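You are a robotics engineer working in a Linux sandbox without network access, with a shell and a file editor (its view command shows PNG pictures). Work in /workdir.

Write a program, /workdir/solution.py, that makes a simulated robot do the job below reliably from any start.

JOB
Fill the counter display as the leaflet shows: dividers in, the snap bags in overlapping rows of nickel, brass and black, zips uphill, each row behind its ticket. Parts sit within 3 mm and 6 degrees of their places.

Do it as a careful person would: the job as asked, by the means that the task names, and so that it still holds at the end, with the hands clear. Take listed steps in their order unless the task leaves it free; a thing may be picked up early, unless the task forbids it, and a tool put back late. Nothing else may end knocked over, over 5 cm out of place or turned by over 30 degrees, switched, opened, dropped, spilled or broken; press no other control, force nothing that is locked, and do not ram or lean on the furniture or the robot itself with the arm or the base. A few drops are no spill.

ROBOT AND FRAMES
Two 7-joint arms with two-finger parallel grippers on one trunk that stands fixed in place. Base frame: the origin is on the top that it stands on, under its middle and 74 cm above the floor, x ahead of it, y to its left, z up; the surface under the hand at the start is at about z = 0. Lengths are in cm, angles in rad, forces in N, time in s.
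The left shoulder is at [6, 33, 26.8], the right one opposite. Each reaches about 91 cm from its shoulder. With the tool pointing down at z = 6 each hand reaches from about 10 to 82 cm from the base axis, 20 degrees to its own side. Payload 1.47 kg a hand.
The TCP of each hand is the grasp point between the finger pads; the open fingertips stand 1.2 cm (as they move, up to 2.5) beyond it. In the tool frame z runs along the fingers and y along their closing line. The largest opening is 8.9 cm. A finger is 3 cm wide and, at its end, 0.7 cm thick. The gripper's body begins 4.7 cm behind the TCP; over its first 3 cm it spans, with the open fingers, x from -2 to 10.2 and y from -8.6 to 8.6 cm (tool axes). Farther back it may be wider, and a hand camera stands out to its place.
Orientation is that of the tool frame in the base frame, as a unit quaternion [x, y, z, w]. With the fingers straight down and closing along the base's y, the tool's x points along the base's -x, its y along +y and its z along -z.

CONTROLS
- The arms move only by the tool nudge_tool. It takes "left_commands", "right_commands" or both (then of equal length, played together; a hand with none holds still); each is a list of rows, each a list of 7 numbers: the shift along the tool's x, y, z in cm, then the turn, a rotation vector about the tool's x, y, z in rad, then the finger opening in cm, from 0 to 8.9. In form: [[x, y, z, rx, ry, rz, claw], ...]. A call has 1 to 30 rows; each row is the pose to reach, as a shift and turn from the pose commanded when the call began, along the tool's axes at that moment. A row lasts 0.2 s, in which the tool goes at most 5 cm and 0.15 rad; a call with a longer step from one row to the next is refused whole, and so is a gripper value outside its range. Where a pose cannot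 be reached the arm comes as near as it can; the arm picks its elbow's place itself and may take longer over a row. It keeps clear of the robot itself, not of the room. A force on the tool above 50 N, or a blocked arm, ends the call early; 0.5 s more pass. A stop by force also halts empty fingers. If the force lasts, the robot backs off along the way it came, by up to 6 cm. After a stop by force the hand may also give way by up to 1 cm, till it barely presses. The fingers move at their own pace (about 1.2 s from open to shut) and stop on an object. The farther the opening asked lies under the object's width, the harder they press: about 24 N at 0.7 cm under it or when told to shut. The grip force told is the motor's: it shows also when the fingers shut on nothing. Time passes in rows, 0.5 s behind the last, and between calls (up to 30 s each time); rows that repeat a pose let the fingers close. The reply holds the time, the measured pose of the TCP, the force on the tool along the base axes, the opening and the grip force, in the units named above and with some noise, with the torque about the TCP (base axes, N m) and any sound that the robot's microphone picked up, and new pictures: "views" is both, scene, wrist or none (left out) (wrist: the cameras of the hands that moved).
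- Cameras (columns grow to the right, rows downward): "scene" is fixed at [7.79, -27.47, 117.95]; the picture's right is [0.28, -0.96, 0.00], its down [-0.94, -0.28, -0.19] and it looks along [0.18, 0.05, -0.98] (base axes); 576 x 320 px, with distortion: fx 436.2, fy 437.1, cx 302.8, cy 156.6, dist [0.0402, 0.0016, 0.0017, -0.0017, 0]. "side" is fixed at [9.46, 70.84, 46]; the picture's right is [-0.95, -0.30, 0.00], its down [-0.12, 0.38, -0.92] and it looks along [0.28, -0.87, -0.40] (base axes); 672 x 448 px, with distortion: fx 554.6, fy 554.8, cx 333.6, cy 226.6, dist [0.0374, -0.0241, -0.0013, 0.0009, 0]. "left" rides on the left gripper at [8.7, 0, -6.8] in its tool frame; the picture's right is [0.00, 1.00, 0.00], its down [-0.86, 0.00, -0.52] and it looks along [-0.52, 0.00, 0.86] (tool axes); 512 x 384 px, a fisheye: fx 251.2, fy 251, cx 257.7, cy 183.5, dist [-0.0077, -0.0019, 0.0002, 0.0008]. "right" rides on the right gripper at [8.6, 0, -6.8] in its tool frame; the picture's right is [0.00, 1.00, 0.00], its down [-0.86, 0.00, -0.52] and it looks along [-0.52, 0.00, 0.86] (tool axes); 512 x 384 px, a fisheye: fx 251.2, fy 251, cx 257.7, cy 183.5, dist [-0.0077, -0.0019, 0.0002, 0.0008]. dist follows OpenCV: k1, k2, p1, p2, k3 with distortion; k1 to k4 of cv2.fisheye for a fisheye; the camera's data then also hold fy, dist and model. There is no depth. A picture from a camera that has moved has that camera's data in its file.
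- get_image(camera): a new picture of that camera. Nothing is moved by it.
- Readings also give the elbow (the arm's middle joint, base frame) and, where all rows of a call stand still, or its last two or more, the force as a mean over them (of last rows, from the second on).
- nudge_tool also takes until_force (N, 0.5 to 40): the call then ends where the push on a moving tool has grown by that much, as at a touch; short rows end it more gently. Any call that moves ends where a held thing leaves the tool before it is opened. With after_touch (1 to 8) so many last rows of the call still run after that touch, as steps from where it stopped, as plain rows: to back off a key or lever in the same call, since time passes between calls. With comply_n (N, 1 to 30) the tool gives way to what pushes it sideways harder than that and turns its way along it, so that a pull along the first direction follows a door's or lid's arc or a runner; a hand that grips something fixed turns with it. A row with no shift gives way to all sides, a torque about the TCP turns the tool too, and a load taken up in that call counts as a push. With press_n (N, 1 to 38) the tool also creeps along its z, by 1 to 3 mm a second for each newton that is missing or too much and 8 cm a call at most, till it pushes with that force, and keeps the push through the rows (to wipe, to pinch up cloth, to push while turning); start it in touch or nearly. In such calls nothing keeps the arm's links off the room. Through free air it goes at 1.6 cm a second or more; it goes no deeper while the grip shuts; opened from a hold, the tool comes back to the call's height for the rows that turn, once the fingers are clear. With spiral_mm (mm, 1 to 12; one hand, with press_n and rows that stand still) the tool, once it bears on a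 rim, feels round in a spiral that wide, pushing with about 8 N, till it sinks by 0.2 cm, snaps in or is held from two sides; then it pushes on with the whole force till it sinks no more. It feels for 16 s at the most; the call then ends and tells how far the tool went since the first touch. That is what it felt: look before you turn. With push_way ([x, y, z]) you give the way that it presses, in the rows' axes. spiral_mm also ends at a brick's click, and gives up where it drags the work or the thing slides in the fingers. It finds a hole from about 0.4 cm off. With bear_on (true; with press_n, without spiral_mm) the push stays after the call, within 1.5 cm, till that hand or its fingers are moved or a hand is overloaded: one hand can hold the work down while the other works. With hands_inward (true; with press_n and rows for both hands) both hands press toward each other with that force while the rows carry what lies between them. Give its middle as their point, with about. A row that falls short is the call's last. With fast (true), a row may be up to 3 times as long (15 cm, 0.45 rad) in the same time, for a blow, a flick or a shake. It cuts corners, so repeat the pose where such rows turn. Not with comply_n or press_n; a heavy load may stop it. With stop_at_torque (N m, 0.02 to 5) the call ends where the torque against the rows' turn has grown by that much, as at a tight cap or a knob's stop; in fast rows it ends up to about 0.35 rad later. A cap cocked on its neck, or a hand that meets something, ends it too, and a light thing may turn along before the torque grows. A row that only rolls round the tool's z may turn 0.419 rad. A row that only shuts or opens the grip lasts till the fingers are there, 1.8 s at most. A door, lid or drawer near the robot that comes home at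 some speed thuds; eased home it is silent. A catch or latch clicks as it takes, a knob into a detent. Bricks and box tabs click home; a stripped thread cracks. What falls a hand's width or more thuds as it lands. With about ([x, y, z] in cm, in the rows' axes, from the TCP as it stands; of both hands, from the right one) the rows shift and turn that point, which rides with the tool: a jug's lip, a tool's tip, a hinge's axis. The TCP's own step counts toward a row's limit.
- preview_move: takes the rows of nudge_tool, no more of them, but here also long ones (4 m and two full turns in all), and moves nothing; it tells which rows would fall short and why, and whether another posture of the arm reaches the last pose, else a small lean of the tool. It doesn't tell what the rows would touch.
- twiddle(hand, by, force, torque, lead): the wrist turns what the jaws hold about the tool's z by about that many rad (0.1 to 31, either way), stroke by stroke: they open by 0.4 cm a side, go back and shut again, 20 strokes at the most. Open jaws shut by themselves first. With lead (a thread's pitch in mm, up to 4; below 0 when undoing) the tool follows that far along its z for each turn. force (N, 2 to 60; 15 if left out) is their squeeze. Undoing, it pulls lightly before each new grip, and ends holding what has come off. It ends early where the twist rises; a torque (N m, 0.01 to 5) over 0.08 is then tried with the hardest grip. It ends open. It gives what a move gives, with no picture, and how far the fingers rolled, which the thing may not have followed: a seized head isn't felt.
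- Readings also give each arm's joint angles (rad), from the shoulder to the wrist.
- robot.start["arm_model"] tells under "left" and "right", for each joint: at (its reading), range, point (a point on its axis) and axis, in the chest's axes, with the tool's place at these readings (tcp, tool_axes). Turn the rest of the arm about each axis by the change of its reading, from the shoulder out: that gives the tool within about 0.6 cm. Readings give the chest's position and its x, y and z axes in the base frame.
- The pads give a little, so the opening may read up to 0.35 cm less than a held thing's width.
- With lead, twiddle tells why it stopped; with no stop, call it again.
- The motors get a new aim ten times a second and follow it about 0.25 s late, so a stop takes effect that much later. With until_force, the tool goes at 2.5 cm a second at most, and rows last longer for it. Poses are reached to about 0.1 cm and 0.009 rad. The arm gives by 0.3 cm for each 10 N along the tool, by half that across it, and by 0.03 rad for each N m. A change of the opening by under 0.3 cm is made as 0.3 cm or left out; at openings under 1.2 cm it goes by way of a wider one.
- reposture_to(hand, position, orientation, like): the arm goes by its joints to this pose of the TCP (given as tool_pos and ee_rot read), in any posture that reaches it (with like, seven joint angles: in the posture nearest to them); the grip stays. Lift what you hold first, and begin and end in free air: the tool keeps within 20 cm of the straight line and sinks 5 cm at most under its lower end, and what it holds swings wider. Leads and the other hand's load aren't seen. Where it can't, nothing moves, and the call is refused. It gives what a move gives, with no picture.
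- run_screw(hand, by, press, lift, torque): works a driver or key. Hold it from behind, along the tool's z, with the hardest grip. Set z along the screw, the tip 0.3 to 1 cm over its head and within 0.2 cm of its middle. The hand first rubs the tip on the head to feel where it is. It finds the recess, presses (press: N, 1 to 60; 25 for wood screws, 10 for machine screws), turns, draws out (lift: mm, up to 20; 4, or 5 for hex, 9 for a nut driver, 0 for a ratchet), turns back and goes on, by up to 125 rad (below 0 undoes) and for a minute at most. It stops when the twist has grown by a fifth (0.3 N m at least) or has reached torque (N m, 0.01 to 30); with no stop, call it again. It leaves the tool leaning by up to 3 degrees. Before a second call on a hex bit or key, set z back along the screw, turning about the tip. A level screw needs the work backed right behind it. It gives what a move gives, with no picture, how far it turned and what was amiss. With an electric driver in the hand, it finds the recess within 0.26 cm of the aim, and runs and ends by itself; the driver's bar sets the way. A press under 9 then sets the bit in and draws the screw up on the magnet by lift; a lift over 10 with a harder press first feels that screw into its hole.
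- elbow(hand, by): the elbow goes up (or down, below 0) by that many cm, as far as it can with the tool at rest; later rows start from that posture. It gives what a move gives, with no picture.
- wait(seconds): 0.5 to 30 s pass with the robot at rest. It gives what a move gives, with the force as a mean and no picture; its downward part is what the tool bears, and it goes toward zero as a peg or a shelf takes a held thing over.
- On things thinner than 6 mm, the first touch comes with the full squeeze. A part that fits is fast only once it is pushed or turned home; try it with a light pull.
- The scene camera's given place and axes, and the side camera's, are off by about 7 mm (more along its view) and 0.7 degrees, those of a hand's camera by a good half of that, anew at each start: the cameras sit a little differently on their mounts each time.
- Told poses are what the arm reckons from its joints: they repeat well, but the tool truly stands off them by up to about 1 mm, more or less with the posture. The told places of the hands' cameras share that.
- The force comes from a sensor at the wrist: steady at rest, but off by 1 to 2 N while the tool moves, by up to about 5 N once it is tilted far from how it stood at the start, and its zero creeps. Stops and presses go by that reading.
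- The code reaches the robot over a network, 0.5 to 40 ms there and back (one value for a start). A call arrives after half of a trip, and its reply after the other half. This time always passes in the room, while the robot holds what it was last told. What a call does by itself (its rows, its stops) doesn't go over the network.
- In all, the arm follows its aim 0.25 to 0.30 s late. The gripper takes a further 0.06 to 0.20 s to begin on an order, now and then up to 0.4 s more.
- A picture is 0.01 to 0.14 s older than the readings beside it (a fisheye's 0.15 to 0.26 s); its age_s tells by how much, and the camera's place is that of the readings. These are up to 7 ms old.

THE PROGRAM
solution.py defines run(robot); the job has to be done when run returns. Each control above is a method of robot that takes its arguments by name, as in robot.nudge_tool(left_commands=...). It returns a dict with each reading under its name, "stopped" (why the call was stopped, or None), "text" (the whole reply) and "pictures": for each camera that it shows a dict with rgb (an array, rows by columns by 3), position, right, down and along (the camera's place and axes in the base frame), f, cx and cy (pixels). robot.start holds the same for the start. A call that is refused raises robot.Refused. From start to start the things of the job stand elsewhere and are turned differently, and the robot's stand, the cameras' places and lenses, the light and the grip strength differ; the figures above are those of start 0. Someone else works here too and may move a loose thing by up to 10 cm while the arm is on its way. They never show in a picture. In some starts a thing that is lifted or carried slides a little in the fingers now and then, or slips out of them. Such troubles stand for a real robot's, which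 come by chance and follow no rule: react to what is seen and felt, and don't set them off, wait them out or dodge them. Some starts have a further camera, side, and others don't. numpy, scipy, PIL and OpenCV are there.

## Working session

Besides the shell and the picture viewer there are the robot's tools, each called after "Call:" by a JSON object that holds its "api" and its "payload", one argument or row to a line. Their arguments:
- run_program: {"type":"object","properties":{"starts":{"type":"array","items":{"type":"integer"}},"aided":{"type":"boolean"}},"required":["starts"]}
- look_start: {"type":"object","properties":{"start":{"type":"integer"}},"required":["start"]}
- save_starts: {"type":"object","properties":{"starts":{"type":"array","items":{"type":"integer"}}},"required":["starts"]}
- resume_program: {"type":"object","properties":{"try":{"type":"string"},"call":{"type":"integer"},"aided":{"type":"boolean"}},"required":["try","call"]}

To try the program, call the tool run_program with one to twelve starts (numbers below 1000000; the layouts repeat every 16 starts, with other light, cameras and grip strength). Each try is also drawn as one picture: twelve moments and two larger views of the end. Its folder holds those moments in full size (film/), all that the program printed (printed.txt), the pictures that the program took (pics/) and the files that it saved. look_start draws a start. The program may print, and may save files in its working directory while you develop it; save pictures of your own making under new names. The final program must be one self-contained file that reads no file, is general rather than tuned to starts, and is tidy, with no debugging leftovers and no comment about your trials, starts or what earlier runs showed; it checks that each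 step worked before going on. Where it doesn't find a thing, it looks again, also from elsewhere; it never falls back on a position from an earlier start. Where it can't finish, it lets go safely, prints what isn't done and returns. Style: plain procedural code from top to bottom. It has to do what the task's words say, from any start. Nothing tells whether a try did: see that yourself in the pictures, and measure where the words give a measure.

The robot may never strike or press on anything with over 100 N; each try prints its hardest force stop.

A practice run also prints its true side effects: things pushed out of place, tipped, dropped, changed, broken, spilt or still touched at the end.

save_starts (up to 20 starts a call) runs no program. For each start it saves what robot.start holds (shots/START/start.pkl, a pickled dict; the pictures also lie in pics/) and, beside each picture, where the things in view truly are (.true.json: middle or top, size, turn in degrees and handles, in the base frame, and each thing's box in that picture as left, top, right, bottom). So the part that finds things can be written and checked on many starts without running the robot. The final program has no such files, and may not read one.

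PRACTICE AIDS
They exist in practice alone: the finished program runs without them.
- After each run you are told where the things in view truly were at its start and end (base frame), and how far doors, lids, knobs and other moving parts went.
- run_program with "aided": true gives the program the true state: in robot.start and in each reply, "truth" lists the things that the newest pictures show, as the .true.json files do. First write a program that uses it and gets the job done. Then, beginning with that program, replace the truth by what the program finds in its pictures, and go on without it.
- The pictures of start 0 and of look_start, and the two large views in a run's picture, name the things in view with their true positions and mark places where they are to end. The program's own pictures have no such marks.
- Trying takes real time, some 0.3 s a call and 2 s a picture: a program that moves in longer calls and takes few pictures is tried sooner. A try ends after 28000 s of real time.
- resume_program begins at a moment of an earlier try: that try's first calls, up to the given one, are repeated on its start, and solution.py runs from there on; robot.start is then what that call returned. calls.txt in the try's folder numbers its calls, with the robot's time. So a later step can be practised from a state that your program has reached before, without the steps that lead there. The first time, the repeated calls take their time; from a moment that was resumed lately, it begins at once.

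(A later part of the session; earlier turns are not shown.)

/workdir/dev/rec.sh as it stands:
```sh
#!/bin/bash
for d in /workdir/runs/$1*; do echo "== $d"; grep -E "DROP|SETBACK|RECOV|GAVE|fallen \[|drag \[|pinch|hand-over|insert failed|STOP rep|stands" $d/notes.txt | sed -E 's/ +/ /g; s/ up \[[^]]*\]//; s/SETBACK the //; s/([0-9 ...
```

```bash
cd /workdir; sed -n 1,470p dev/p5_job.py
```

```text
# ---------------------------------------------------------------- looking around

SWEEP = ((0, 0), (4, 28), (4, -28), (-14, 36), (-14, -36), (18, -34), (18, 30), (-16, 0))
ZONE = 52.0
HOVER = 7.5
MOST_FAILURES = 24


def look_any(st, target, distance, headings=None, pitch=-0.45):
    return (look(st, st['main'], target, distance, headings, pitch)
            or look(st, other(st['main']), target, distance, headings, pitch))


def sweep(st, distance, offsets):
    """Pictures of the table around the display."""
    views = [look_any(st, st['display'][0] + [*offset, 0], distance) for offset in offsets]
    return [view for view in views if view]


def find_display(st):
    """Find the display roughly with the fixed camera, then exactly from above. Returns that view."""
    for attempt in range(3):
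        scene = make_view(st['robot'].get_image(camera='scene')['pictures']['scene'])
        found = search([scene], DISPLAY_PATTERN, flat_pose(40, 0, 0), (40, 100), 0.7, degrees(0, 175, 5), (), 2, 15)
        places = [pose[0] for score, pose in found if score > 0.15]
        if attempt == 2:
            places += [np.array([32.0, y, 0]) for y in (0, -25, 25, -50, 50, -75, 75)]
        for place in places:
            st['main'] = min(HANDS, key=lambda h: apart(place, st['arms'][h]['base']))
            view = look(st, st['main'], place, 42)
            pose = view and spot_display(st, view, place)
            if pose:
                st['display'] = level(pose)
                return view
        take_over(st, HANDS[attempt % 2])
        park(st, HANDS[attempt % 2])
    raise Setback('the display is nowhere to be seen')


def calibrate_hand(st, hand):
    """Picture the display from all sides, to learn how a hand's camera sits on its mount."""
    sightings = []
    for quarter in range(4):
        headings = yaw_of(st['display'][1]) + quarter * np.pi / 2 + np.array([-0.4, 0.4])
        view = look(st, hand, st['display'][0] + 2 * Z, 25, headings, -0.1)
        pose = view and spot_display(st, view, st['display'][0])
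        if pose:
            sightings = [s for s in sightings if apart(s[1][0], pose[0]) < 1.5] + [(view, pose)]
            st['display'] = level(pose)
    if len(sightings) < 2:
        st['hands'] = [other(hand)]
        raise Setback(f"the {hand} hand's camera can't make out the display")
    calibrate(st, hand, sightings)
    note('calibrated', hand, len(sightings), st['mount'][hand], st['display'][0], np.degrees(yaw_of(st['display'][1])))  #dbg
    st['calibrated'].append(hand)
    return [view for view, _ in sightings]


def survey(st):
    """Map the table from high up, then calibrate the camera of the hand that is nearer to the display.

    Whatever lies beyond the mapped zone counts as tall."""
    for hand in HANDS:
        rise(st, hand, HIGH)
    views = [find_display(st), *sweep(st, 44, SWEEP[1:3])]
    beyond = flat_pose(65, st['display'][0][1], 0)
    for score, rough in search(views, LEAFLET_PATTERN, beyond, (20, 40), 0.7, degrees(-150, -30, 3)):
        note('leaflet %.2f' % score, rough[0], np.degrees(yaw_of(rough[1])))  #dbg
        if score > 0.55:
            exact = search(views, LEAFLET_PATTERN, rough, 2, 0.25, degrees(-4, 4, 1))[0][1]
            st['tall'].append(placed(exact, LEAFLET))
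    st['tall'] += [solid(corners((20, 100), beyond[0][1] + side * np.array([ZONE + 3, 160]), (0, 28))) for side in (-1, 1)]
    st['surveyed'] = True
    views += calibrate_hand(st, st['main'])
    st['views'] = [remount(view, st['mount'][view['hand']]) for view in views]


def is_loose(st, pose, views):
    """Whether a place lies on the open table, near the display and with bare wood around it."""
    local = apply(invert(st['display']), pose[0])
    wood = np.concatenate([values_at(view, WOOD, apply(pose, outline(4.6, 4.6, 0.3, 1.0))) for view in views])
    return ((abs(local[0]) > 13 or abs(local[1]) > 12) and abs(pose[0][1] - st['display'][0][1]) < ZONE
            and clearance(pose[0] + Z, tall_solids(st)) > 0.3 and (wood > 0.5).sum() > 0.4 * np.isfinite(wood).sum())


def candidates(st, part, views, centre, reach, count):
    """Places on the open table that look like the part, as (score, pose), the best first."""
    found = search(views, part['pattern'], flat_pose(*centre[:2], 0), reach, 0.2, part['yaws'], tall_solids(st), count)
    found = [(score - 0.3 * wrong_finish(part, views, pose), pose) for score, pose in found if is_loose(st, pose, views)]
    return sorted([f for f in found if f[0] > 0.42], key=lambda f: -f[0])


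def guesses(st, part):
    """Likely places of a part: from the first pictures of the table, then from new ones."""
    taken = solids_of(st['emptied'])
    found = [f for f in candidates(st, part, st['views'], st['display'][0], (36, ZONE), 24)
             if clearance(f[1][0] + Z, taken) > 0.8]
    note('guesses', part['name'], ['%.2f (%.0f,%.0f)' % (s, *p[0][:2]) for s, p in found[:5]])  #dbg
    yield from [level(pose) for kind, pose in st['emptied'] if kind['kind'] == part['kind'] == 'ticket'][-1:]
    found = [(score - 0.12 * (clearance(pose[0] + Z, st['stand'][:2]) < 13), pose)
             for score, pose in found[:3] if score > 0.7 * found[0][0]]
    yield from [pose for _, pose in sorted(found, key=lambda f: -f[0])]
    for name, place in st['falls'][::-1]:
        if name == part['name']:
            for st['dropped'] in (place, level(shifted(place, (st['display'][0] - place[0]) / 2)), level(st['display'])):
                yield st['dropped']
    for offset in SWEEP:
        for view in sweep(st, 34, [offset]):
            found = candidates(st, part, [view], view['camera'][0], 26, 12)
            note('sweep', offset, ['%.2f (%.0f,%.0f)' % (s, *p[0][:2]) for s, p in found[:5]])  #dbg
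            yield from [pose for _, pose in found[:2]]


def refine(part, view, rough, edges):
    """A standing or lying part's exact pose near a rough one, or None if it isn't there."""
    if part['kind'] == 'bag':
        score, pose = fit_pile(view, part, rough, 0.9, 12)
        note('  pile %.2f' % score, pose[0], truth_error(part, pose))  #dbg
        return pose if score > 0.18 else None
    pose, share, count = fit([view], rough, part[edges], (6, 4, 2), (0.5, 0.5, 0.03, 0.002, 0.002, 0.05))
    note('  plate %.2f %d' % (share, count), pose[0], truth_error(part, pose))  #dbg
    least_share, least_count = (0.55, 3) if edges == 'top edges' else (0.7, 6)
    return chain(rough, level(chain(invert(rough), pose))) if share >= least_share and count >= least_count else None


def recognise(st, part, view, near):
    """The exact pose of such a part in a picture, near the given place if there are several, or None."""
    for _, rough in sorted(candidates(st, part, [view], near, 16, 10), key=lambda f: apart(f[1][0], near) / 40 - f[0])[:3]:
        rough = search([view], part['pattern'], rough, 0.6, 0.1, degrees(-6, 6, 1.5))[0][1]
        pose = refine(part, view, rough, 'edges')
        if pose and not wrong_finish(part, [view], pose):
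            return pose
    return None


def inspect(st, part, guess):
    """Look closely at a likely place. Returns the part's pose, with a bag's zip toward +y, or None."""
    distance, pitch, slants = part['look']
    used = []
    for _ in range(4):
        headings = [yaw_of(guess[1]) + half + slant for half in (0, np.pi) for slant in slants]
        headings = [h for h in headings if all(abs(wrap(h - u)) > 0.15 for u in used)]
        view = look_any(st, guess[0] + 2 * Z, distance, headings, pitch) or look_any(st, guess[0] + Z, distance + 7)
        pose = view and recognise(st, part, view, guess[0])
        if pose is None:
            return None
        if apart(pose[0], guess[0]) < 4 and abs(wrap(yaw_of(pose[1]) - yaw_of(guess[1]), np.pi)) < 0.5:
            if part['kind'] != 'bag':
                return pose
            ahead, behind = flap(view, pose), flap(view, turned(pose, np.pi))
            note('  flap %.3f %.3f shine %.2f' % (ahead, behind, shine([view], pose, PILE_INSIDE, outline(3.1, 3.7, 1.0, 0.8), 70)))  #dbg
            if max(ahead, behind) > 0.012 and max(ahead, behind) > 2.5 * min(ahead, behind):
                return pose if ahead > behind else turned(pose, np.pi)
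            used.append(np.arctan2(-view['tool'][1][1, 0], -view['tool'][1][0, 0]))
        guess = pose
    return None


def track_display(st, view, blockers=(), trust=1.0):
    """Bring the display's pose up to date from a picture. Returns whether the picture showed it."""
    fits = [fit_display(st, view, level(st['display']), reaches, FLAT, blockers) for reaches in ((3, 2), (7, 4, 2))]
    pose, share = max(fits, key=lambda f: f[1])
    if share < 0.72:
        pose = spot_display(st, view, st['display'][0], blockers)
    note('  display %.2f' % share, pose and pose[0], pose and np.degrees(yaw_of(pose[1])).round(2))  #dbg
    if pose is None:
        return False
    change = pose[0] - st['display'][0]
    st['display'] = shifted(pose, (trust - 1) * change) if np.linalg.norm(change) < 0.3 else pose
    return True


def bare(view, pose):
    """What share of the table under and around a bag at this pose is bare in the picture."""
    wood = values_at(view, WOOD, apply(pose, corners(np.r_[-4.5:4.5:10j], np.r_[-4:6:11j], (0.9,))))
    return np.nan_to_num(wood, nan=0.7).mean()


# ---------------------------------------------------------------- picking and placing

def reach_for(st, hand, pose, gap, floor):
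    """Postures in which the hand can come straight down to the pose with its camera above the floor's height."""
    refused = [hand == h and np.linalg.norm(pose[0] - p[0]) < 1.5 and np.linalg.norm(rotvec(pose[1].T @ p[1])) < 0.12
               for h, p in st['refused']]
    if any(refused) or apply(pose, [10.2, 0, -5.9])[2] < floor:
        return []
    return postures(st, hand, [shifted(pose, HOVER * Z), pose], gap)


def choose(st, part, source, targets, hands=None):
    """The easiest way to take a part to one of the targets, as (hand, grip, postures at the source, target)."""
    best, least = None, np.inf
    ways = [(penalty + 3 * (hand != st['main']), hand, grip)
            for hand in hands or st['hands'] for penalty, grip in part['grips']]
    for penalty, hand, grip in sorted(ways, key=lambda w: w[0]):
        if penalty > least:
            break
        picks = reach_for(st, hand, chain(source, grip), part['open'][0], part['camera floor'])
        for extra, target in targets:
            if not picks or penalty + picks[0][0] + extra > least:
                continue
            puts = reach_for(st, hand, chain(chain(st['display'], target), grip), part['release'], 5.3)
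            for pick, put in ((a, b) for a in picks for b in puts):
                cost = penalty + extra + pick[0] + put[0] + effort(pick[1], put[1])
                if cost < least:
                    best, least = (hand, grip, [(p[0] + (p is not pick), p[1]) for p in picks], target), cost
    return best


def approach(st, hand, pose, options, aside=0):
    """Bring the hand over a pose that it can come down to. A pose that the robot won't take isn't chosen again."""
    if not (travel(st, hand, shifted(pose, HOVER * Z + aside), options) and can_slide(st, hand, pose)):
        st['refused'].append((hand, pose))
        raise Setback(f"the {hand} hand can't get there")


def lower(st, hand, goal, force):
    """Go down gently till something firm is in the way. Returns how far the hand stays above the goal."""
    short = np.inf
    while True:
        arrived = slide(st, hand, goal, 0.4, until_force=force)
        before, short = short, st['aim'][hand][0][2] - goal[0][2]
        note('  lower short %.2f' % short, st['now'][hand + '_contact_force']) if not arrived else 0  #dbg
        if arrived or short < 0.3 or before - short < 0.25:
            return short


def feel_for_slot(st, hand):
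    """Press the load down in a small spiral till it sinks in."""
    reply = st['robot'].nudge_tool(**{hand + '_commands': [[0, 0, 0, 0, 0, 0, st['gap'][hand]]] * 2},
                                   press_n=6, spiral_mm=5, push_way=(-st['aim'][hand][1][2]).tolist())
    note('  spiral', pose_now({'now': reply}, hand)[0] - pose_now(st, hand)[0], reply['time_s'] - st['now']['time_s'])  #dbg
    settle(st, hand, reply, pose_now({'now': reply}, hand))


def let_go(st, hand, gap):
    """Open the fingers and draw the hand up."""
    st['load'] = None
    set_gap(st, hand, gap)
    rise(st, hand, st['aim'][hand][0][2] + HOVER + 1, 1.5)


def held_pose(part, view, hold):
    """A plate's pose in the hand as the picture shows it; it may have slid down."""
    expected = chain(view['tool'], hold)
    for sag in (2.0, 0.02):
        pose, share, count = fit([view], expected, part['held edges'], (9, 5, 3, 2), (0.4, 0.1, sag, 0.003, 0.003, 0.02))
        if -1.8 < pose[0][2] - expected[0][2] < -0.4:
            break
    note('  held %.2f %d' % (share, count), chain(invert(expected), pose)[0], np.degrees(rotvec(chain(invert(expected), pose)[1])), view['gap'], 'TRUE', truth_held(part, expected))  #dbg
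    note('  end', measure(view, pose, DIVIDER_ENDS, 2, ())[3]) if part['kind'] == 'divider' else 0  #dbg
    if part['kind'] == 'divider' and part['failures'] < 2:
        if share < 0.45 or (measure(view, pose, DIVIDER_ENDS, 2, ())[3] < 0.06).any():
            raise Setback("the divider doesn't sit straight in the fingers")
    return chain(invert(view['tool']), pose) if share >= 0.6 else hold


def grasp(st, part, hand):
    """Shut the fingers. Returns whether they hold something as thick as the part."""
    return part['widths'][0] < set_gap(st, hand, part['shut']) < part['widths'][1]


def take_up(st, part, hand, points, back):
    """Take note of the load in a hand, and of the tool's pose at which it can be put back."""
    gap = gap_now(st, hand)
    st['load'], st['dropped'] = {**part, 'from': back, 'points': points, 'least gap': gap - min(0.3, gap / 2)}, None


def lift(st, hand):
    here = st['aim'][hand]
    slide(st, hand, shifted(here, 1.5 * Z), 0.5)
    rise(st, hand, here[0][2] + HOVER + 0.5)


def pick(st, part, source, plan):
    """Grasp and lift a part, every other time with the fingers less wide. Returns its pose in the hand."""
    hand, grip, options, _ = plan
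    opening = part['open'][part['failures'] % 2]
    take_over(st, hand)
    set_gap(st, hand, opening)
    approach(st, hand, chain(source, grip), options)
    seen = refine(part, snap(st, hand), source, 'top edges')
    if seen and apart(seen[0], source[0]) < 0.85:
        shift, rot = chain(invert(source), seen if hand in st['calibrated'] else source)
        source = chain(source, (shift * part['seen from above'], rot if part['kind'] == 'divider' else np.eye(3)))
    elif part['failures'] < 2:
        raise Setback(f"the {part['name']} is no longer where it was")
    at, hold = chain(source, grip), invert(grip)
    if source[1][2, 2] < 0.99:
        lower(st, hand, shifted(at, 3 * source[1][:, 2]), 5)
    if lower(st, hand, at, 5) > 0.6 + source[0][2] / 5 or not grasp(st, part, hand):
        note('  missed', gap_now(st, hand))  #dbg
        let_go(st, hand, opening)
        raise Setback(f"the fingers missed the {part['name']}")
    note('  gripped', gap_now(st, hand), st['now'][hand + '_grip_force'], st['now'][hand + '_contact_force'])  #dbg
    st['emptied'].append((part, source))
    take_up(st, part, hand, apply(hold, part['points']), at)
    lift(st, hand)
    return hold


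def hover(st, part, hand, hold, target, heights=()):
    """Hold a part over its target and picture both, then from the lower heights. Returns the tool's pose at the target."""
    heights, at = list(heights), chain(chain(st['display'], target), invert(hold))
    for round_number in range(len(heights) + 4):
        over, here = shifted(at, st['display'][1] @ [0, part['aside'], 0]), st['aim'][hand]
        if clearance(apply(over, hand_points(0.0)), st['stand']) < 0.5:
            over = at
        if apart(over[0], here[0]) > 1.8 or np.linalg.norm(rotvec(at[1].T @ here[1])) > 0.1:
            rise(st, hand, at[0][2] + HOVER)
            approach(st, hand, at, reach_for(st, hand, at, part['release'], 0), over[0] - at[0])
        elif heights:
            slide(st, hand, shifted(over, heights.pop(0) * Z), 1.5)
        elif round_number:
            return at
        view = snap(st, hand)
        seen = hold if part['kind'] == 'bag' else held_pose(part, view, hold)
        if not track_display(st, view, solids_of([(part, seen)], view['tool']), 0.5 if part['kind'] == 'bag' else 1.0):
            raise Setback('the display is out of sight')
        seat = apply(st['display'], target[0]), level(st['display'])[1] @ target[1]
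        at = chain(seat, invert(seen))
    raise Setback('the display keeps moving')


def press_top(st, hand, top, force):
    """Press on a plate with one fingertip, which just touches it at the given pose. Returns how far it stands too high."""
    aside = 0.35 * top[1][:, 1] * np.sign(top[1][:, 1] @ (top[0] - st['arms'][hand]['base']))
    set_gap(st, hand, 0.0)
    slide(st, hand, shifted(top, aside + 1.5 * Z), 1.0)
    high = lower(st, hand, shifted(top, aside - 0.8 * Z), force) - 0.8
    note('  stands high by %.2f' % high)  #dbg
    slide(st, hand, shifted(top, (2.0 + max(high, 0)) * Z), 1.0)
    return high


def touching(pose, height):
    """The pose, raised or lowered so that the shut fingertips end at this height."""
    return shifted(pose, (height - apply(pose, hand_points(0.0))[:, 2].min()) * Z)


def press_home(st, part, hand, target):
    """Let go of a plate and press on its top. Returns how far it stands too high."""
    here = st['aim'][hand]
    top = touching(here, target[0][2] + part['top'])
    rise(st, hand, touching(here, WALL_Z)[0][2], 0.3)
    st['load'] = None
    set_gap(st, hand, part['release'])
    rise(st, hand, top[0][2] + 1.6, 1.0)
    high = press_top(st, hand, top, 4)
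    if high < -0.45:
        st['dropped'] = flat_pose(*here[0][:2], 0)
        raise Setback(f"the {part['name']} has fallen over")
    return high


def insert(st, part, hand, hold, target):
    """Lower a plate into its slot, a little to one side after another if it catches."""
    for shift in part['tries']:
        at = hover(st, part, hand, hold, chain(target, ([*shift, 0], np.eye(3))), [part['way in'][0][1]])
        *way, seat = [shifted(at, st['display'][1] @ [0, back, height]) for back, height in part['way in']]
        if all(lower(st, hand, goal, 3.5) < 0.4 for goal in way[1:]):
            if lower(st, hand, seat, 3.5) > part['allowed'] and part['kind'] == 'ticket':
                feel_for_slot(st, hand)
            held, load = st['aim'][hand], st['load']
            if held[0][2] - seat[0][2] < part['allowed']:
                if press_home(st, part, hand, target) < 0.35:
                    return
                set_gap(st, hand, part['release'])
                lower(st, hand, held, 4)
                set_gap(st, hand, part['shut'])
                st['load'] = load
        note('  insert failed', shift)  #dbg
        rise(st, hand, way[0][0][2], 0.5)
    raise Setback(f"the {part['name']} won't go into its slot")


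def deliver(st, part, hand, hold, target):
    if part['kind'] == 'bag':
        at = hover(st, part, hand, hold, target)
        if not slide(st, hand, shifted(at, 4 * Z), 1.5) or lower(st, hand, at, 4) > 1.5:
            raise Setback(f"something is in the way of the {part['name']}")
        let_go(st, hand, part['release'])
    else:
        insert(st, part, hand, hold, target)
        rise(st, hand, st['aim'][hand][0][2] + HOVER - 2)


def set_down(st, hand, pose):
    """Put the load down with the tool at the pose or, if the hand can't get there, right below it."""
    load = st['load']
    rise(st, hand, pose[0][2] + HOVER)
    if not travel(st, hand, shifted(pose, HOVER * Z), reach_for(st, hand, pose, load['release'], 0)):
        pose = shifted(st['aim'][hand], (pose[0][2] - st['aim'][hand][0][2]) * Z)
    lower(st, hand, pose, 4)
    let_go(st, hand, load['release'])
    return level(pose)


def put_back(st):
    """Put the load, if there is one, back where it came from."""
    try:
        if st['load']:
            st['dropped'] = set_down(st, st['working'], st['load']['from'])
    except Setback:
        pass


def relay(st, part, source, targets):
    """Carry a bag to a bare place from which it can be taken to a target. Returns its new pose, or None."""
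    places = [pose for kind, pose in st['emptied']
              if kind['kind'] == 'bag' and apart(pose[0], source[0]) > 9 and not in_display(st, pose[0])]
    for place in sorted(places, key=lambda p: apart(p[0], source[0])):
        ends = [(0, chain(invert(st['display']), pose)) for pose in (place, turned(place, np.pi))
                if choose(st, part, pose, targets)]
        plan = choose(st, part, source, ends, HANDS)
        view = plan and look_any(st, place[0], 22)
        if view and bare(view, place) > 0.93:
            hold, place = pick(st, part, source, plan), chain(st['display'], plan[3])
            note('  relay to', place[0])  #dbg
            set_down(st, plan[0], chain(place, invert(hold)))
            return place
    return None


def drag(st, source, height, goals):
    """Draw a lying part, with the fingertips on it, to the first goal within reach. Returns that goal, or None."""
    presses = [grip_on(heading, pitch, (0, 0, height), 2.42) for pitch in (0, 0.12, 0.3, -0.3)
               for heading in np.arange(8) * np.pi / 4]
    for goal, hand in ((goal, hand) for goal in goals for hand in (st['main'], other(st['main']))):
        for press in presses:
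            at = chain(source, press)
            options = postures(st, hand, [shifted(at, HOVER * Z), at, chain(goal, press)], 0.0)
            if options:
                take_over(st, hand)
                set_gap(st, hand, 0.0)
                if travel(st, hand, shifted(at, HOVER * Z), options):
                    lower(st, hand, shifted(at, -1.0 * Z), 3)
                    note('  drag', goal[0] - source[0], st['aim'][hand][0] - at[0], st['now'][hand + '_contact_force'])  #dbg
                    slide(st, hand, chain(goal, chain(invert(source), st['aim'][hand])), 0.3, press_n=6)
                    note('  dragged', pose_now(st, hand)[0] - at[0], st['now'][hand + '_contact_force'])  #dbg
                    st['aim'][hand] = pose_now(st, hand)
                    let_go(st, hand, 0.0)
                    return level(goal)
    return None


def bag_goals(st, part, source, targets):
    """Places near a bag where there is room to grasp it, the best first."""
    goals = [shifted(source, length * way) for length in (4, 6.5) for way in RING]
    goals.sort(key=lambda goal: -bare(st['view'], goal) - 0.05 * min(clearance(goal[0] + Z, tall_solids(st)), 9))
    return [goal for goal in goals[:12] if choose(st, part, goal, targets)][:5] or goals[:2]


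# ---------------------------------------------------------------- things that have fallen

def find_bag(st, part, place):
    """The pose of the middle of a bag's pile that lies near a place, on the table or on top of something, or None."""
    top = look_any(st, place, 30)
    if not top:
        return None
    if apart(place, st['display'][0]) < 18:
        track_display(st, top)
    seated = [apply(st['display'], spot[0]) + 1.2 * Z for kind, spot in st['done']
              if kind['kind'] == 'bag' and COLOUR[kind['finish']] == COLOUR[part['finish']]]
    found = search([top], part['pattern'], flat_pose(*place[:2], 0, 1), 16, 0.2, part['yaws'], tall_solids(st), 12)
    found = [(score - apart(pose[0], place) / 50 - 0.5 * any(apart(pose[0], spot) < 3.2 for spot in seated), pose)
             for score, pose in found if score > 0.4]
    note('  stray?', ['%.2f (%.0f,%.0f)' % (s, *p[0][:2]) for s, p in found])  #dbg
    for _, rough in sorted(found, key=lambda f: -f[0])[:4]:
        views = [look_any(st, rough[0] + Z, 21, yaw_of(rough[1]) + side * np.pi / 2 + np.array([0, -0.4, 0.4]), -0.1)
```

```bash
cd /workdir; sed -n 470,860p dev/p5_job.py
```

```text
        views = [look_any(st, rough[0] + Z, 21, yaw_of(rough[1]) + side * np.pi / 2 + np.array([0, -0.4, 0.4]), -0.1)
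                 for side in (-1, 1)]
        st['around'] = [top] + [view for view in views if view]
        for pose in search_space(st['around'], part['fallen']['pattern'], rough[0], 1.2, st['dice'], tall_solids(st))[:1]:
            note('  stray level', pose[0], np.degrees(yaw_of(pose[1])).round(), pose[1][:, 2], truth_list(part))  #dbg
            if all(np.linalg.norm((pose[0] - spot) * [1, 1, 2]) > 2.6 for spot in seated):
                return pose
    return None


def all_round(st, place):
    """Slanting pictures of a place from four sides."""
    views = []
    for hand in (st['main'], other(st['main'])):
        if len(views) < 3:
            sides = [look(st, hand, place + 2 * Z, 25, side * np.pi / 2 + np.array([0, -0.4, 0.4]), 0.0) for side in range(4)]
            views += [view for view in sides if view]
    return views


def seated_plates(st):
    return solids_of([(part, spot) for part, spot in st['done'] if part['kind'] != 'bag'], st['display'])


def find_plate(st, part, place):
    """The pose of a plate that has fallen near a place, whichever way it lies or stands, or None."""
    seated = seated_plates(st)
    for _ in range(2):
        views = st['around'] = all_round(st, place * [1, 1, 0])
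        roughs = views and search_space(views, part['fallen']['pattern'], place, 7, st['dice'], tall_solids(st) + seated)
        fits = [fit_plate(part, views, rough) for rough in roughs[:8]]
        fits = [(sure - apart(pose[0], place) / 60, pose) for sure, pose in fits
                if sure > 0.55 and clearance(pose[0], seated) > 0]
        if not fits:
            return None
        pose = max(fits, key=lambda f: f[0])[1]
        note('  fallen', pose[0], 'up', pose[1][:, 1], 'normal', pose[1][:, 2], truth_list(part))  #dbg
        if apart(pose[0], place) < 8:
            break
        place = pose[0]
    return shifted(level(pose), 0.12 * Z) if pose[0][2] < 0.33 and pose[1][2, 2] > 0.98 else pose


def clutter(st, points):
    """From 0 to 1, how much there is on the table at the points, by the two pictures that show it barest."""
    return 1 - np.sort(np.nan_to_num([values_at(view, BARE, points) for view in st['around']]), 0)[-2:].mean(0)


def finger_places(part, at):
    """Where the open fingers come down beside a fallen part."""
    span = part['fallen']['span']
    aside = span / 2 + np.array([0.6, 1.0, 1.4])
    points = apply(at, corners(np.linspace(-1.4, 1.4, 5), np.r_[-aside, aside], (fingertip(span) - 0.6,)))
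    return points - (points[:, 2:] - points[:, 2].min()) * Z


def plate_goals(st, part, pose):
    """Places near a lying plate with bare table on the way and beside its edges, the best first; with a turn, if need be."""
    points, _, weights = part['fallen']['pattern']
    body = apply(pose, points[weights > 0]) * [1, 1, 0]
    own = [solid((body + np.r_[0.2 * RING - Z, 0.2 * RING + Z][:, None]).reshape(-1, 3))]
    grips = [chain(pose, grip) for _, grip in part['fallen']['pinches']]
    fingers = np.array([finger_places(part, at) for at in grips]) * [1, 1, 0]
    reachable = pose[1][2, 2] < 0.95 or any(reach_for(st, st['main'], at, 7.4, 5.6) for at in grips)

    def cost(shift):
        swept, beside = (np.where(distances(p[..., None, :], own)[0] < 0.5, 0.25, clutter(st, p))
                         for p in (body + np.linspace(shift / 5, shift, 5)[:, None], fingers + shift))
        downhill = np.clip(2 * pose[1][:, 2] @ shift / np.linalg.norm(shift), -0.5, 0.3)
        return 2 * swept.mean() + beside.mean(1).min() + np.linalg.norm(shift) / 40 - downhill

    shifts = sorted((length * way for length in (2, 3.5, 5, 7) for way in RING), key=cost)
    note('  goals', ['%s %.2f' % (s[:2], cost(s)) for s in shifts[:3]])  #dbg
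    return [flat_pose(*(pose[0] + shift)[:2], 0 if reachable else 0.8, pose[0][2]) for shift in shifts[:4]]


def in_display(st, place):
    return (np.abs(apply(invert(st['display']), place)[:2]) < (12.6, 11.4)).all()


def pinches(st, part, pose):
    """Ways to pinch a fallen part with nothing else between the fingers, as (hand, grip, tool's pose, postures)."""
    span = part['fallen']['span']
    swept = corners(np.linspace(-1.5, 1.5, 7), np.linspace(-span / 2 - 1.5, span / 2 + 1.5, 40), (fingertip(span),))
    walls = [placed(st['display'], wall) for wall in DISPLAY_SOLIDS[1:5]] + seated_plates(st)
    ways = []
    for penalty, grip in part['fallen']['pinches']:
        at = chain(pose, grip)
        crowded = 0 if part['kind'] == 'bag' or in_display(st, at[0]) else clutter(st, finger_places(part, at)).mean()
        while clearance(apply(at, swept), walls) < 0.05:
            at, penalty = shifted(at, 0.1 * Z), penalty + 0.6
        for hand in HANDS if crowded < 0.25 + 0.02 * part['failures'] else ():
            options = reach_for(st, hand, at, span + 1.4, 5.6)
            if options:
                cost = penalty + 8 * crowded + options[0][0] + 2 * (hand != st['main'])
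                ways.append((cost + part['failures'] * st['dice'].random() / 2, hand, grip, at, options))
    return [way[1:] for way in sorted(ways, key=lambda w: w[0])]


def pinch(st, part, pose, hand, at, options):
    """Take hold of a fallen part by two opposite edges and lift it. Returns the tool's pose in the part's frame."""
    span = part['fallen']['span']
    take_over(st, hand)
    set_gap(st, hand, span + 1.2)
    approach(st, hand, at, options)
    short = lower(st, hand, at, 4)
    if short > 1.6 or set_gap(st, hand, span - part['fallen']['squeeze']) < span - part['fallen']['give']:
        note('  pinch missed %.2f' % short, gap_now(st, hand), st['now'][hand + '_contact_force'])  #dbg
        let_go(st, hand, span + 1.2)
        part['missed'] = True
        raise Setback(f"the fingers missed the {part['name']}")
    note('  pinched %.2f' % short, gap_now(st, hand), st['now'][hand + '_grip_force'], st['now'][hand + '_contact_force'])  #dbg
    grip = chain(invert(pose), st['aim'][hand])
    take_up(st, {**part, 'release': span + 1.0}, hand, apply(invert(grip), part['fallen']['pattern'][0]), st['aim'][hand])
    lift(st, hand)
    return grip


def backed(pose):
    return chain(pose, (-9 * Z, np.eye(3)))


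def plan_meeting(st, part, giver, grip, targets):
    """Where the hands can meet with a plate between them, as (the giver's pose, the other hand's plan, its pose)."""
    best, least = None, np.inf
    for x, y, yaw in ((x, y, yaw) for x in (32, 40, 25) for y in (0, -10, 10) for yaw in (0, -0.5, 0.5)):
        plate = np.array([x, y, 16.0]), turn(Z, yaw + np.pi * (giver == 'left')) @ turn(X, np.pi / 4 - grip[1][1, 2] / 3)
        offer, upright = chain(plate, grip), chain(plate, part['fallen']['upright'])
        gives = postures(st, giver, [backed(offer), offer], part['fallen']['span'] + 1.4)
        plan = gives and gives[0][0] < least and choose(st, part, upright, targets, [other(giver)])
        takes = plan and postures(st, plan[0], [backed(chain(upright, plan[1])), chain(upright, plan[1])], 4.0)
        if takes and gives[0][0] + takes[0][0] < least:
            best, least = (offer, plan, chain(upright, plan[1])), gives[0][0] + takes[0][0]
        if least < 1:
            break
    return best


def beside_other(st, hand, move):
    """Make a move of one hand while the other stays where it is."""
    joints = joints_now(st, other(hand))
    tool, pivots, _ = forward(st['arms'][other(hand)], joints)
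    st['tall'].append(solid(np.r_[apply(tool, hand_points(gap_now(st, other(hand)))), pivots[3:] + 5 * Z, pivots[3:] - 5 * Z]))
    st['working'], index = hand, len(st['tall']) - 1
    done = move()
    del st['tall'][index]
    return done


def hand_over(st, part, giver, offer, plan, take):
    """Pass a plate that is pinched by its edges to the other hand, which takes it by its faces."""
    taker, load = plan[0], st['load']
    if not travel(st, giver, offer, postures(st, giver, [offer, backed(offer)], gap_now(st, giver))):
        raise Setback(f"the {giver} hand can't get there")
    st['load'], st['dropped'] = None, flat_pose(*offer[0][:2], 0)
    set_gap(st, taker, 4.0)
    options = postures(st, taker, [backed(take), take], 4.0)
    near = beside_other(st, taker, lambda: travel(st, taker, backed(take), options))
    taken = near and slide(st, taker, take, 0.8) and grasp(st, part, taker)
    note('  hand-over', near, taken, gap_now(st, taker), st['now'][taker + '_contact_force'], truth_snap(st, taker, part))  #dbg
    keeper, leaver = (taker, giver) if taken else (giver, taker)
    set_gap(st, leaver, load['release'] if taken else 4.0)
    if near:
        slide(st, leaver, backed(st['aim'][leaver]), 1.5)
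    beside_other(st, leaver, lambda: park(st, leaver))
    st['working'] = keeper
    if not taken:
        st['load'] = load
        raise Setback(f"the {taker} hand can't take the {part['name']} over")
    homes = [pose for kind, pose in st['emptied'] if kind['name'] == part['name']] or [chain(st['display'], plan[3])]
    take_up(st, part, taker, apply(invert(plan[1]), part['points']), chain(homes[0], plan[1]))


def stand_up(st, part, pose, targets):
    """Bring a lying plate to one of the targets, by way of both hands, or else draw it to where there is more room.

    Returns that target, or None."""
    ready = pose[1][2, 2] > 0.8 and (in_display(st, pose[0]) or not part['missed'])
    for giver, grip, at, options in pinches(st, part, pose) if ready else ():
        meeting = other(giver) in st['hands'] and plan_meeting(st, part, giver, grip, targets)
        if meeting:
            offer, plan, take = meeting
            taker = plan[0]
            if taker not in st['calibrated']:
                calibrate_hand(st, taker)
            depth = (pinch(st, part, pose, giver, at, options)[0] - grip[0]) @ grip[1][:, 2]
            hand_over(st, part, giver, chain(offer, (depth * Z, np.eye(3))), plan, take)
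            deliver(st, part, taker, invert(plan[1]), plan[3])
            return plan[3]
    goal = drag(st, flat_pose(*pose[0][:2], 0, pose[0][2]), 0.15, plate_goals(st, part, pose))
    st['dropped'], part['missed'] = goal or st['dropped'], False
    return None


def lift_off(st, part, pose):
    """Lift a bag off whatever it has fallen on and lay it where a bag has been. Returns its new pose."""
    places = [turned(place, half) for kind, place in st['emptied'][::-1] for half in (0, np.pi)
              if kind['kind'] == 'bag' and not in_display(st, place[0]) and apart(place[0], pose[0]) > 8]
    part['missed'] = True
    for hand, _, at, options in pinches(st, part, pose):
        for place in places:
            back = chain(shifted(place, Z), chain(invert(pose), at))
            if reach_for(st, hand, back, 6.2, 5.6):
                pinch(st, part, pose, hand, at, options)
                set_down(st, hand, back)
                part['missed'] = False
                return place
    raise Setback(f"the fallen {part['name']} is out of reach")


def take_back(st, part, pose, targets):
    """Get a fallen bag one step nearer to the open table. Returns its pose there, or None.

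    The fingers fit beside a bag in a lane only when it lies straight in the middle, so it is first drawn there."""
    seat, tier = min(((chain(st['display'], bag_spot(finish, tier)), tier) for finish in FINISHES for tier in range(3)),
                     key=lambda s: apart(apply(s[0], 0.5 * Y), pose[0]))
    skew = wrap(yaw_of(pose[1]) - yaw_of(seat[1]), np.pi)
    low = in_display(st, pose[0]) and apply(invert(seat), pose[0])[2] < 2.4
    if not (part['missed'] or low and abs(skew) < 0.35):
        return lift_off(st, part, flat_pose(*pose[0][:2], yaw_of(pose[1]), pose[0][2]))
    part['missed'] = False
    if not in_display(st, pose[0]):
        drag(st, shifted(level(pose), pose[0][2] * Z), 0.8, bag_goals(st, part, level(pose), targets))
        return None
    seen = search(st['around'], PILE_RIM[COLOUR[part['finish']]], seat, (1.6, 2.6), 0.1, degrees(-24, 24, 2))[0][1]
    shift, rot = chain(invert(seat), seen)
    straight = chain(seat, (shift[1] * Y, np.eye(3)))
    note('  lane', shift, np.degrees(yaw_of(rot)), np.degrees(skew), low)  #dbg
    if low and abs(shift[0]) < 0.25 and abs(yaw_of(rot)) < 0.13 and not 0.35 < abs(skew) < 1.3:
        narrow = {**part, 'grips': bag(part['finish'], tier)['grips'], 'open': (5.05, 5.05 if tier == 1 else 5.4), 'seen from above': 0 * X}
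        return relay(st, narrow, straight, targets)
    middle, skew = (pose[0], np.clip(skew, -0.6, 0.6)) if 0.35 < abs(skew) < 1.3 else (apply(seen, 0.9 * Z), yaw_of(rot))
    drag(st, flat_pose(*middle[:2], yaw_of(seat[1]) + skew, middle[2]), 1.2,
         [flat_pose(*apply(straight, 0.9 * Z)[:2], yaw_of(seat[1]), middle[2])])
    return None


# ---------------------------------------------------------------- the job

def sits_right(st, part, spot):
    """Whether a bag has come to rest on its spot. A plate has been felt to be home."""
    view = snap(st, st['working'])
    track_display(st, view, trust=0.5)
    expected = chain(st['display'], spot)
    if part['kind'] != 'bag':
        note('  seated TRUE', truth_in_display(part, spot))  #dbg
        return True
    score, pose = fit_pile(view, part, expected, 1.2, 14)
    shift, rot = chain(invert(expected), pose)
    note('  misfit %.2f' % score, shift, np.degrees(rotvec(rot)), 'TRUE', truth_in_display(part, spot))  #dbg
    return score > 0.25 and abs(shift[0]) < 0.65 and abs(shift[1] - 0.35) < 0.8 and abs(yaw_of(rot)) < 0.22


def bring(st, part, source, plan):
    if plan[0] not in st['calibrated']:
        calibrate_hand(st, plan[0])
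    note(part['name'], 'at', source[0], 'plan', plan[0], plan[1][1][:, 2], plan[2][0][1])  #dbg
    deliver(st, part, plan[0], pick(st, part, source, plan), plan[3])
    return plan[3]


def attempt_bag(st, part, targets):
    """Take a bag one step on from where it is thought to be. Returns the target that it is now on, or None."""
    fallen = st['dropped'] and find_bag(st, part, st['dropped'][0])
    on_table = not fallen or fallen[0][2] < 1.7 and not in_display(st, fallen[0])
    source = on_table and inspect(st, part, level(fallen or part['near']))
    if fallen and not source:
        st['dropped'] = level(fallen)
        place = take_back(st, part, fallen, targets)
        if place:
            part['near'], st['dropped'] = place, None
        return None
    part['near'], st['dropped'] = source, None
    plan = source and choose(st, part, source, targets)
    if plan and part['failures'] % 4 != 3:
        return bring(st, part, source, plan)
    if source:
        part['near'] = ((not plan and relay(st, part, source, targets))
                        or drag(st, source, 1.7, bag_goals(st, part, source, targets)))
    return None


def attempt_plate(st, part, targets):
    """Take a divider or ticket one step on from where it is thought to be. Returns the target that it is now on, or None."""
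    source = None if st['dropped'] else inspect(st, part, part['near'])
    if not source:
        fallen = find_plate(st, part, (st['dropped'] or part['near'])[0])
        if fallen and fallen[1][2, 1] < 0.66:
            st['dropped'] = level(fallen)
            return stand_up(st, part, fallen, targets)
        source = fallen and chain(fallen, part['fallen']['upright'])
        in_slot = source[0][2] < 0.6 and source[1][2, 2] > 0.98 if source else st['dropped']
        source = (in_slot and inspect(st, part, level(source or part['near']))) or source
    if source and part['kind'] == 'ticket' and source[1][:, 1] @ source[0] < 0:
        source = turned(source, np.pi)
    plan = source and choose(st, part, source, targets)
    part['near'] = st['dropped'] = plan and level(source)
    return plan and bring(st, part, source, plan)


def fill(st, part, spots):
    """Fetch a part and put it on one of the spots, given as (cost, pose in the display's frame)."""
    targets = [(cost, chain(spot, (part['lead'] * Y, np.eye(3)))) for cost, spot in spots]
    attempt = attempt_bag if part['kind'] == 'bag' else attempt_plate
    part['failures'], part['missed'], st['dropped'] = 0, False, None
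    for guess in guesses(st, part):
        part['near'], limit = guess, min(part['failures'] + 10, MOST_FAILURES)
        while part['near'] and part['failures'] < limit:
            try:
                target = attempt(st, part, targets)
                if target:
                    spot = chain(target, (-part['lead'] * Y, np.eye(3)))
                    if sits_right(st, part, spot):
                        st['done'].append((part, spot))
                        return
                    st['dropped'] = level(chain(st['display'], spot))
            except Setback as reason:
                note('SETBACK', reason)  #dbg
                if 'slipped' in str(reason): after_slip(st, part)  #dbg
                put_back(st)
            part['failures'] += bool(part['near'])
        if part['failures'] == MOST_FAILURES:
            break
    raise Setback(f"no {part['name']} can be found and brought to its place")


def check_dividers(st):
    """Feel whether the dividers are still home after the bags have gone in between them, and press them down if not."""
    for part, spot in [done for done in st['done'] if done[0]['kind'] == 'divider']:
        for force in (4, 12, 4, 20, 4):
            plan = choose(st, part, chain(st['display'], spot), [(0, spot)], st['calibrated'])
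            if not plan:
                break
            hand, top = plan[0], touching(chain(chain(st['display'], spot), plan[1]), spot[0][2] + part['top'])
            if not travel(st, hand, shifted(top, 5 * Z), plan[2]):
                break
            high = press_top(st, hand, top, force)
            rise(st, hand, top[0][2] + 5)
            if force == 4 and high < 0.25:
                break
        else:
            raise Setback("a divider stands too high and won't go down")


def bag_spot(finish, tier):
    rot = turn(X, SLOPE)
    return np.array([LANE_X[finish], RAMP_Y[tier], FLOOR_Z]) + rot @ [0, 3.5, 0.12], rot


def begin(robot):
    start = robot.start
    st = {'robot': robot, 'now': start, 'arms': {h: read_arm(start, h) for h in HANDS}, 'tall': [], 'done': [],
          'display': None, 'hands': HANDS, 'refused': [], 'emptied': [], 'falls': [], 'calibrated': [], 'surveyed': False, 'working': None, 'load': None, 'dropped': None,
          'gap': dict.fromkeys(HANDS, 8.9), 'mount': {h: np.zeros(6) for h in HANDS}, 'dice': np.random.default_rng(0)}
    st['aim'] = {h: pose_now(st, h) for h in HANDS}
    st['lens'] = {h: chain(invert(st['aim'][h]), make_view(start['pictures'][h])['told']) for h in HANDS}
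    st['stand'] = stand_solids(st)
    return st


def divider_spots(st):
    free = [x for x in (-SLOT_X, SLOT_X) if all(abs(spot[0][0] - x) > 1 for _, spot in st['done'])]
    return [(0, flat_pose(x, 0.9, yaw, 0.2)) for x in free for yaw in (np.pi / 2, -np.pi / 2)]


def ticket_spots(finish):
    return [(4 * half, flat_pose(LANE_X[finish], POCKET_Y, half * np.pi, 0.2)) for half in (0, 1)]


def run(robot):
    st = begin(robot)
    watch(st)  #dbg
    try:
        survey(st)
        for _ in range(2):
            fill(st, divider(), divider_spots(st))
        for tier in (2, 1, 0):
            for finish in FINISHES:
                fill(st, bag(finish, tier), [(0, bag_spot(finish, tier))])
        check_dividers(st)
        for finish in ('brass', 'black', 'nickel'):
            fill(st, ticket(finish), ticket_spots(finish))
        park(st, st['working'])
    except Setback as reason:
        print('Not finished:', reason)
    finally:  #dbg
        finish_log(st)  #dbg
```

```bash
cd /workdir; sed -n '/^def bag/,$p' dev/p4_see.py | head -75; for s in 164 ; do grep -n -E "SETBACK|DROP|lower short|sits|gripped|==|misfit" runs/042_start$s/notes.txt | sed -E 's/ +/ /g; s/(\.[0-9]{2})[0-9]+/\1/g' | cut -c1-130 | head -40; done
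```

```text
def bag(finish, tier=0):
    """Beside the dividers' tabs, the fingers must lean toward the bag's foot for the knuckles to stay clear."""
    colour = COLOUR[finish]
    leans = (0.19, 0.36, 0.52) if tier else (0.19, 0.36, 0.52, 0.75, 0)
    pinches = [(abs(y) + 2 * abs(skew), grip_on(side * np.pi / 2 + skew, 0, (0, y, -0.7), fingertip(4.8)))
               for side in (1, -1) for y in (0, -1.3, 1.3) for skew in (0, -0.3, 0.3)]
    rings = [(outline(2.3 + d, 2.93 + d, 0, 0.6), colour, -0.5 * np.sign(d)) for d in (-0.7, -0.2, 0.2, 0.6)]
    return {'name': finish + ' bag', 'kind': 'bag', 'finish': finish,
            'fallen': {'pattern': pattern(*rings), 'span': 4.8, 'give': 0.75, 'squeeze': 1.0, 'pinches': pinches},
            'pattern': pattern((PILE_INSIDE, colour, 1), (PILE_AROUND, colour, -1)),
            'yaws': degrees(0, 170, 10), 'look': (18, -0.45, (0.8, 1.57, 2.35)),
            'grips': [(12 * (lean - 0.19) ** 2, grip_on(side * np.pi / 2, -side * lean, (0, 0, 0.25), 2.3))
                      for side in (1, -1) for lean in leans],
            'open': (6.8, 5.7), 'shut': 4.15, 'widths': (4.35, 5.4), 'release': 5.1, 'camera floor': 6.2, 'lead': 1.0, 'aside': 0,
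            'seen from above': X, 'points': corners((-2.6, 2.6), (-3.3, 1, 5.5), (0, 1.8)),
            'solids': [solid(corners((-2.6, 2.6), (-3.3, 3.6), (-0.1, 1.8)))]}


def shine(views, pose, inside, around, percentile):
    """How bright a part is against what lies around it."""
    ratios = []
    for view in views:
        part, rest = (values_at(view, LIGHT, apply(pose, points)) for points in (inside, around))
        if np.isfinite(part).mean() > 0.6 and np.isfinite(rest).mean() > 0.3:
            ratios.append((np.nanpercentile(part, percentile) / np.nanmedian(rest)) ** 2)
    return np.median(ratios) if ratios else np.nan


def wrong_finish(part, views, pose):
    """Nickel and black share a tint; they differ in brightness."""
    if part['finish'] not in ('nickel', 'black'):
        return False
    if part['kind'] == 'bag':
        bright = shine(views, pose, PILE_INSIDE, outline(3.1, 3.7, 1.0, 0.8), 70) / 0.68
    else:
        bright = shine(views, pose, TICKET_FACE, TICKET_AROUND, 50) / 0.42
    return bright < 1 if part['finish'] == 'nickel' else bright > 1


def flap(view, pose):
    """How clearly the clear film of a zip flap stands out beyond the pile's +y end."""
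    steps = values_at(view, HAZE, apply(pose, FLAP_INSIDE)) - values_at(view, HAZE, apply(pose, FLAP_AROUND))
    return np.nanmedian(steps) if np.isfinite(steps).sum() > 7 else np.nan


def lettering(views, pose):
    """How much ink a ticket has where its big word belongs, and how pale the ground of that word is."""
    inks = []
    for view in views:
        word, margins = (values_at(view, LIGHT, apply(pose, points)) for points in (TICKET_WORD, TICKET_MARGINS))
        way = view['camera'][0] - pose[0]
        if np.isfinite(word.sum() + margins.sum()) and abs(way @ pose[1][:, 2]) > 0.3 * np.linalg.norm(way):
            inks.append((word.std() / word.mean(), np.median(margins) ** 2 / word.mean()))
    return np.mean(inks, 0) if inks else np.zeros(2)


def fit_plate(part, views, rough):
    """A fallen plate's exact pose near a rough one, as (how sure that is, pose). A slot may hide its foot."""
    edges, upright = part['fallen']['edges'], abs(rough[1][2, 1]) > 0.9
    if upright:
        rough = turned(rough, np.pi * (rough[1][2, 1] < 0))
        edges = edges[apply(rough, edges[:, :3] + edges[:, 3:6])[:, 2] - rough[0][2] > -2.0]
    pose, share, count = fit(views, rough, edges, (7, 4, 2) if upright else (4, 3, 2), (0.3, 0.5, 0.3, 0.15, 0.08, 0.08))
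    if part['kind'] == 'ticket':
        (ink, pale), blank = lettering(views, pose), 0 if upright else lettering(views, turned(pose, np.pi))[0]
        if blank > ink:
            pose = turned(pose, np.pi)
            (ink, pale), blank = lettering(views, pose), ink
        note('  plate? %.2f %d' % (share, count), pose[0], pose[1][:, 1], 'ink %.3f %.3f %.2f' % (ink, blank, pale)) if share > 0.4 else 0  #dbg
        share *= ramp(ink - blank, 0, 0.04) * ((pale < 0.33 + 0.22 * pose[1][2, 2]) == (part['finish'] == 'black'))
    else: note('  plate? %.2f %d' % (share, count), pose[0], pose[1][:, 1]) if share > 0.4 else 0  #dbg
    return share * (count >= 12), pose


def fit_pile(view, part, rough, reach, swing_degrees):
7:[8|49] gripped 0.28 25.8 [-0.1, -0.1, 0.0]
10:[9|54] SETBACK the divider doesn't sit straight in the fingers
11:[9|61] lower short -0.00 [0.5, 0.1, 0.4]
19:[15|95] gripped 0.28 25.3 [-0.1, 0.0, 0.0]
22:[16|100] SETBACK the divider doesn't sit straight in the fingers
29:[22|141] gripped 0.28 25.2 [0.1, 0.1, -0.3]
36:[24|159] lower short 0.80 [0.0, -0.2, 1.1]
37:[24|160] lower short 0.80 [0.4, 0.0, 1.1]
53:[36|213] gripped 0.28 24.7 [0.5, 0.1, -0.2]
64:[38|231] lower short 0.11 [0.5, 0.2, -0.3]
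65:[38|237] lower short 0.82 [-0.1, 0.5, 1.0]
66:[38|238] lower short 0.82 [0.0, -0.5, 1.0]
76:[41|261] gripped 4.75 16.1 [0.0, 0.4, 0.2]
79:[43|276] misfit 0.15 [-1.15 -0.60 0.00] [ 0.00 -0.00 7.00] TRUE 
85:[46|304] SETBACK the nickel bag slipped out of the fingers
93:[49|324] lower short 2.21 [0.1, 0.5, -0.3]
94:[49|325] lower short 2.17 [-0.2, 0.6, -0.2]
102:[52|355] SETBACK the nickel bag slipped out of the fingers
110:[55|381] lower short 2.48 [-0.3, 0.2, 0.6]
111:[55|382] lower short 2.46 [-0.3, 0.5, 0.5]
118:[58|416] SETBACK the fingers missed the nickel bag
123:[61|434] lower short 2.48 [-0.3, 0.3, 0.3]
124:[61|435] lower short 2.48 [-0.2, 0.7, 0.3]
132:[64|465] SETBACK the nickel bag slipped out of the fingers
140:[67|490] lower short 2.37 [0.0, 0.9, 0.2]
141:[67|491] lower short 2.33 [-0.4, 0.3, 0.3]
149:[70|522] SETBACK the nickel bag slipped out of the fingers
157:[73|547] lower short 2.53 [-0.1, 0.2, -0.1]
158:[73|548] lower short 2.52 [-0.4, 0.2, -0.1]
165:[76|582] SETBACK the fingers missed the nickel bag
170:[79|606] lower short 2.49 [0.2, 0.7, 0.3]
171:[79|607] lower short 2.48 [-0.4, 0.1, 0.1]
179:[82|639] SETBACK the fingers missed the nickel bag
184:[85|662] lower short 2.41 [0.4, 1.0, 0.5]
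185:[85|663] lower short 2.40 [0.1, 0.8, 0.3]
193:[88|693] SETBACK the nickel bag slipped out of the fingers
201:[91|718] lower short 2.50 [-0.2, 0.2, 0.3]
202:[91|719] lower short 2.49 [-0.2, 0.5, 0.2]
208:[94|746] lower short 0.11 [0.1, 0.1, 0.6]
211:[94|749] SETBACK the nickel bag slipped out of the fingers
```

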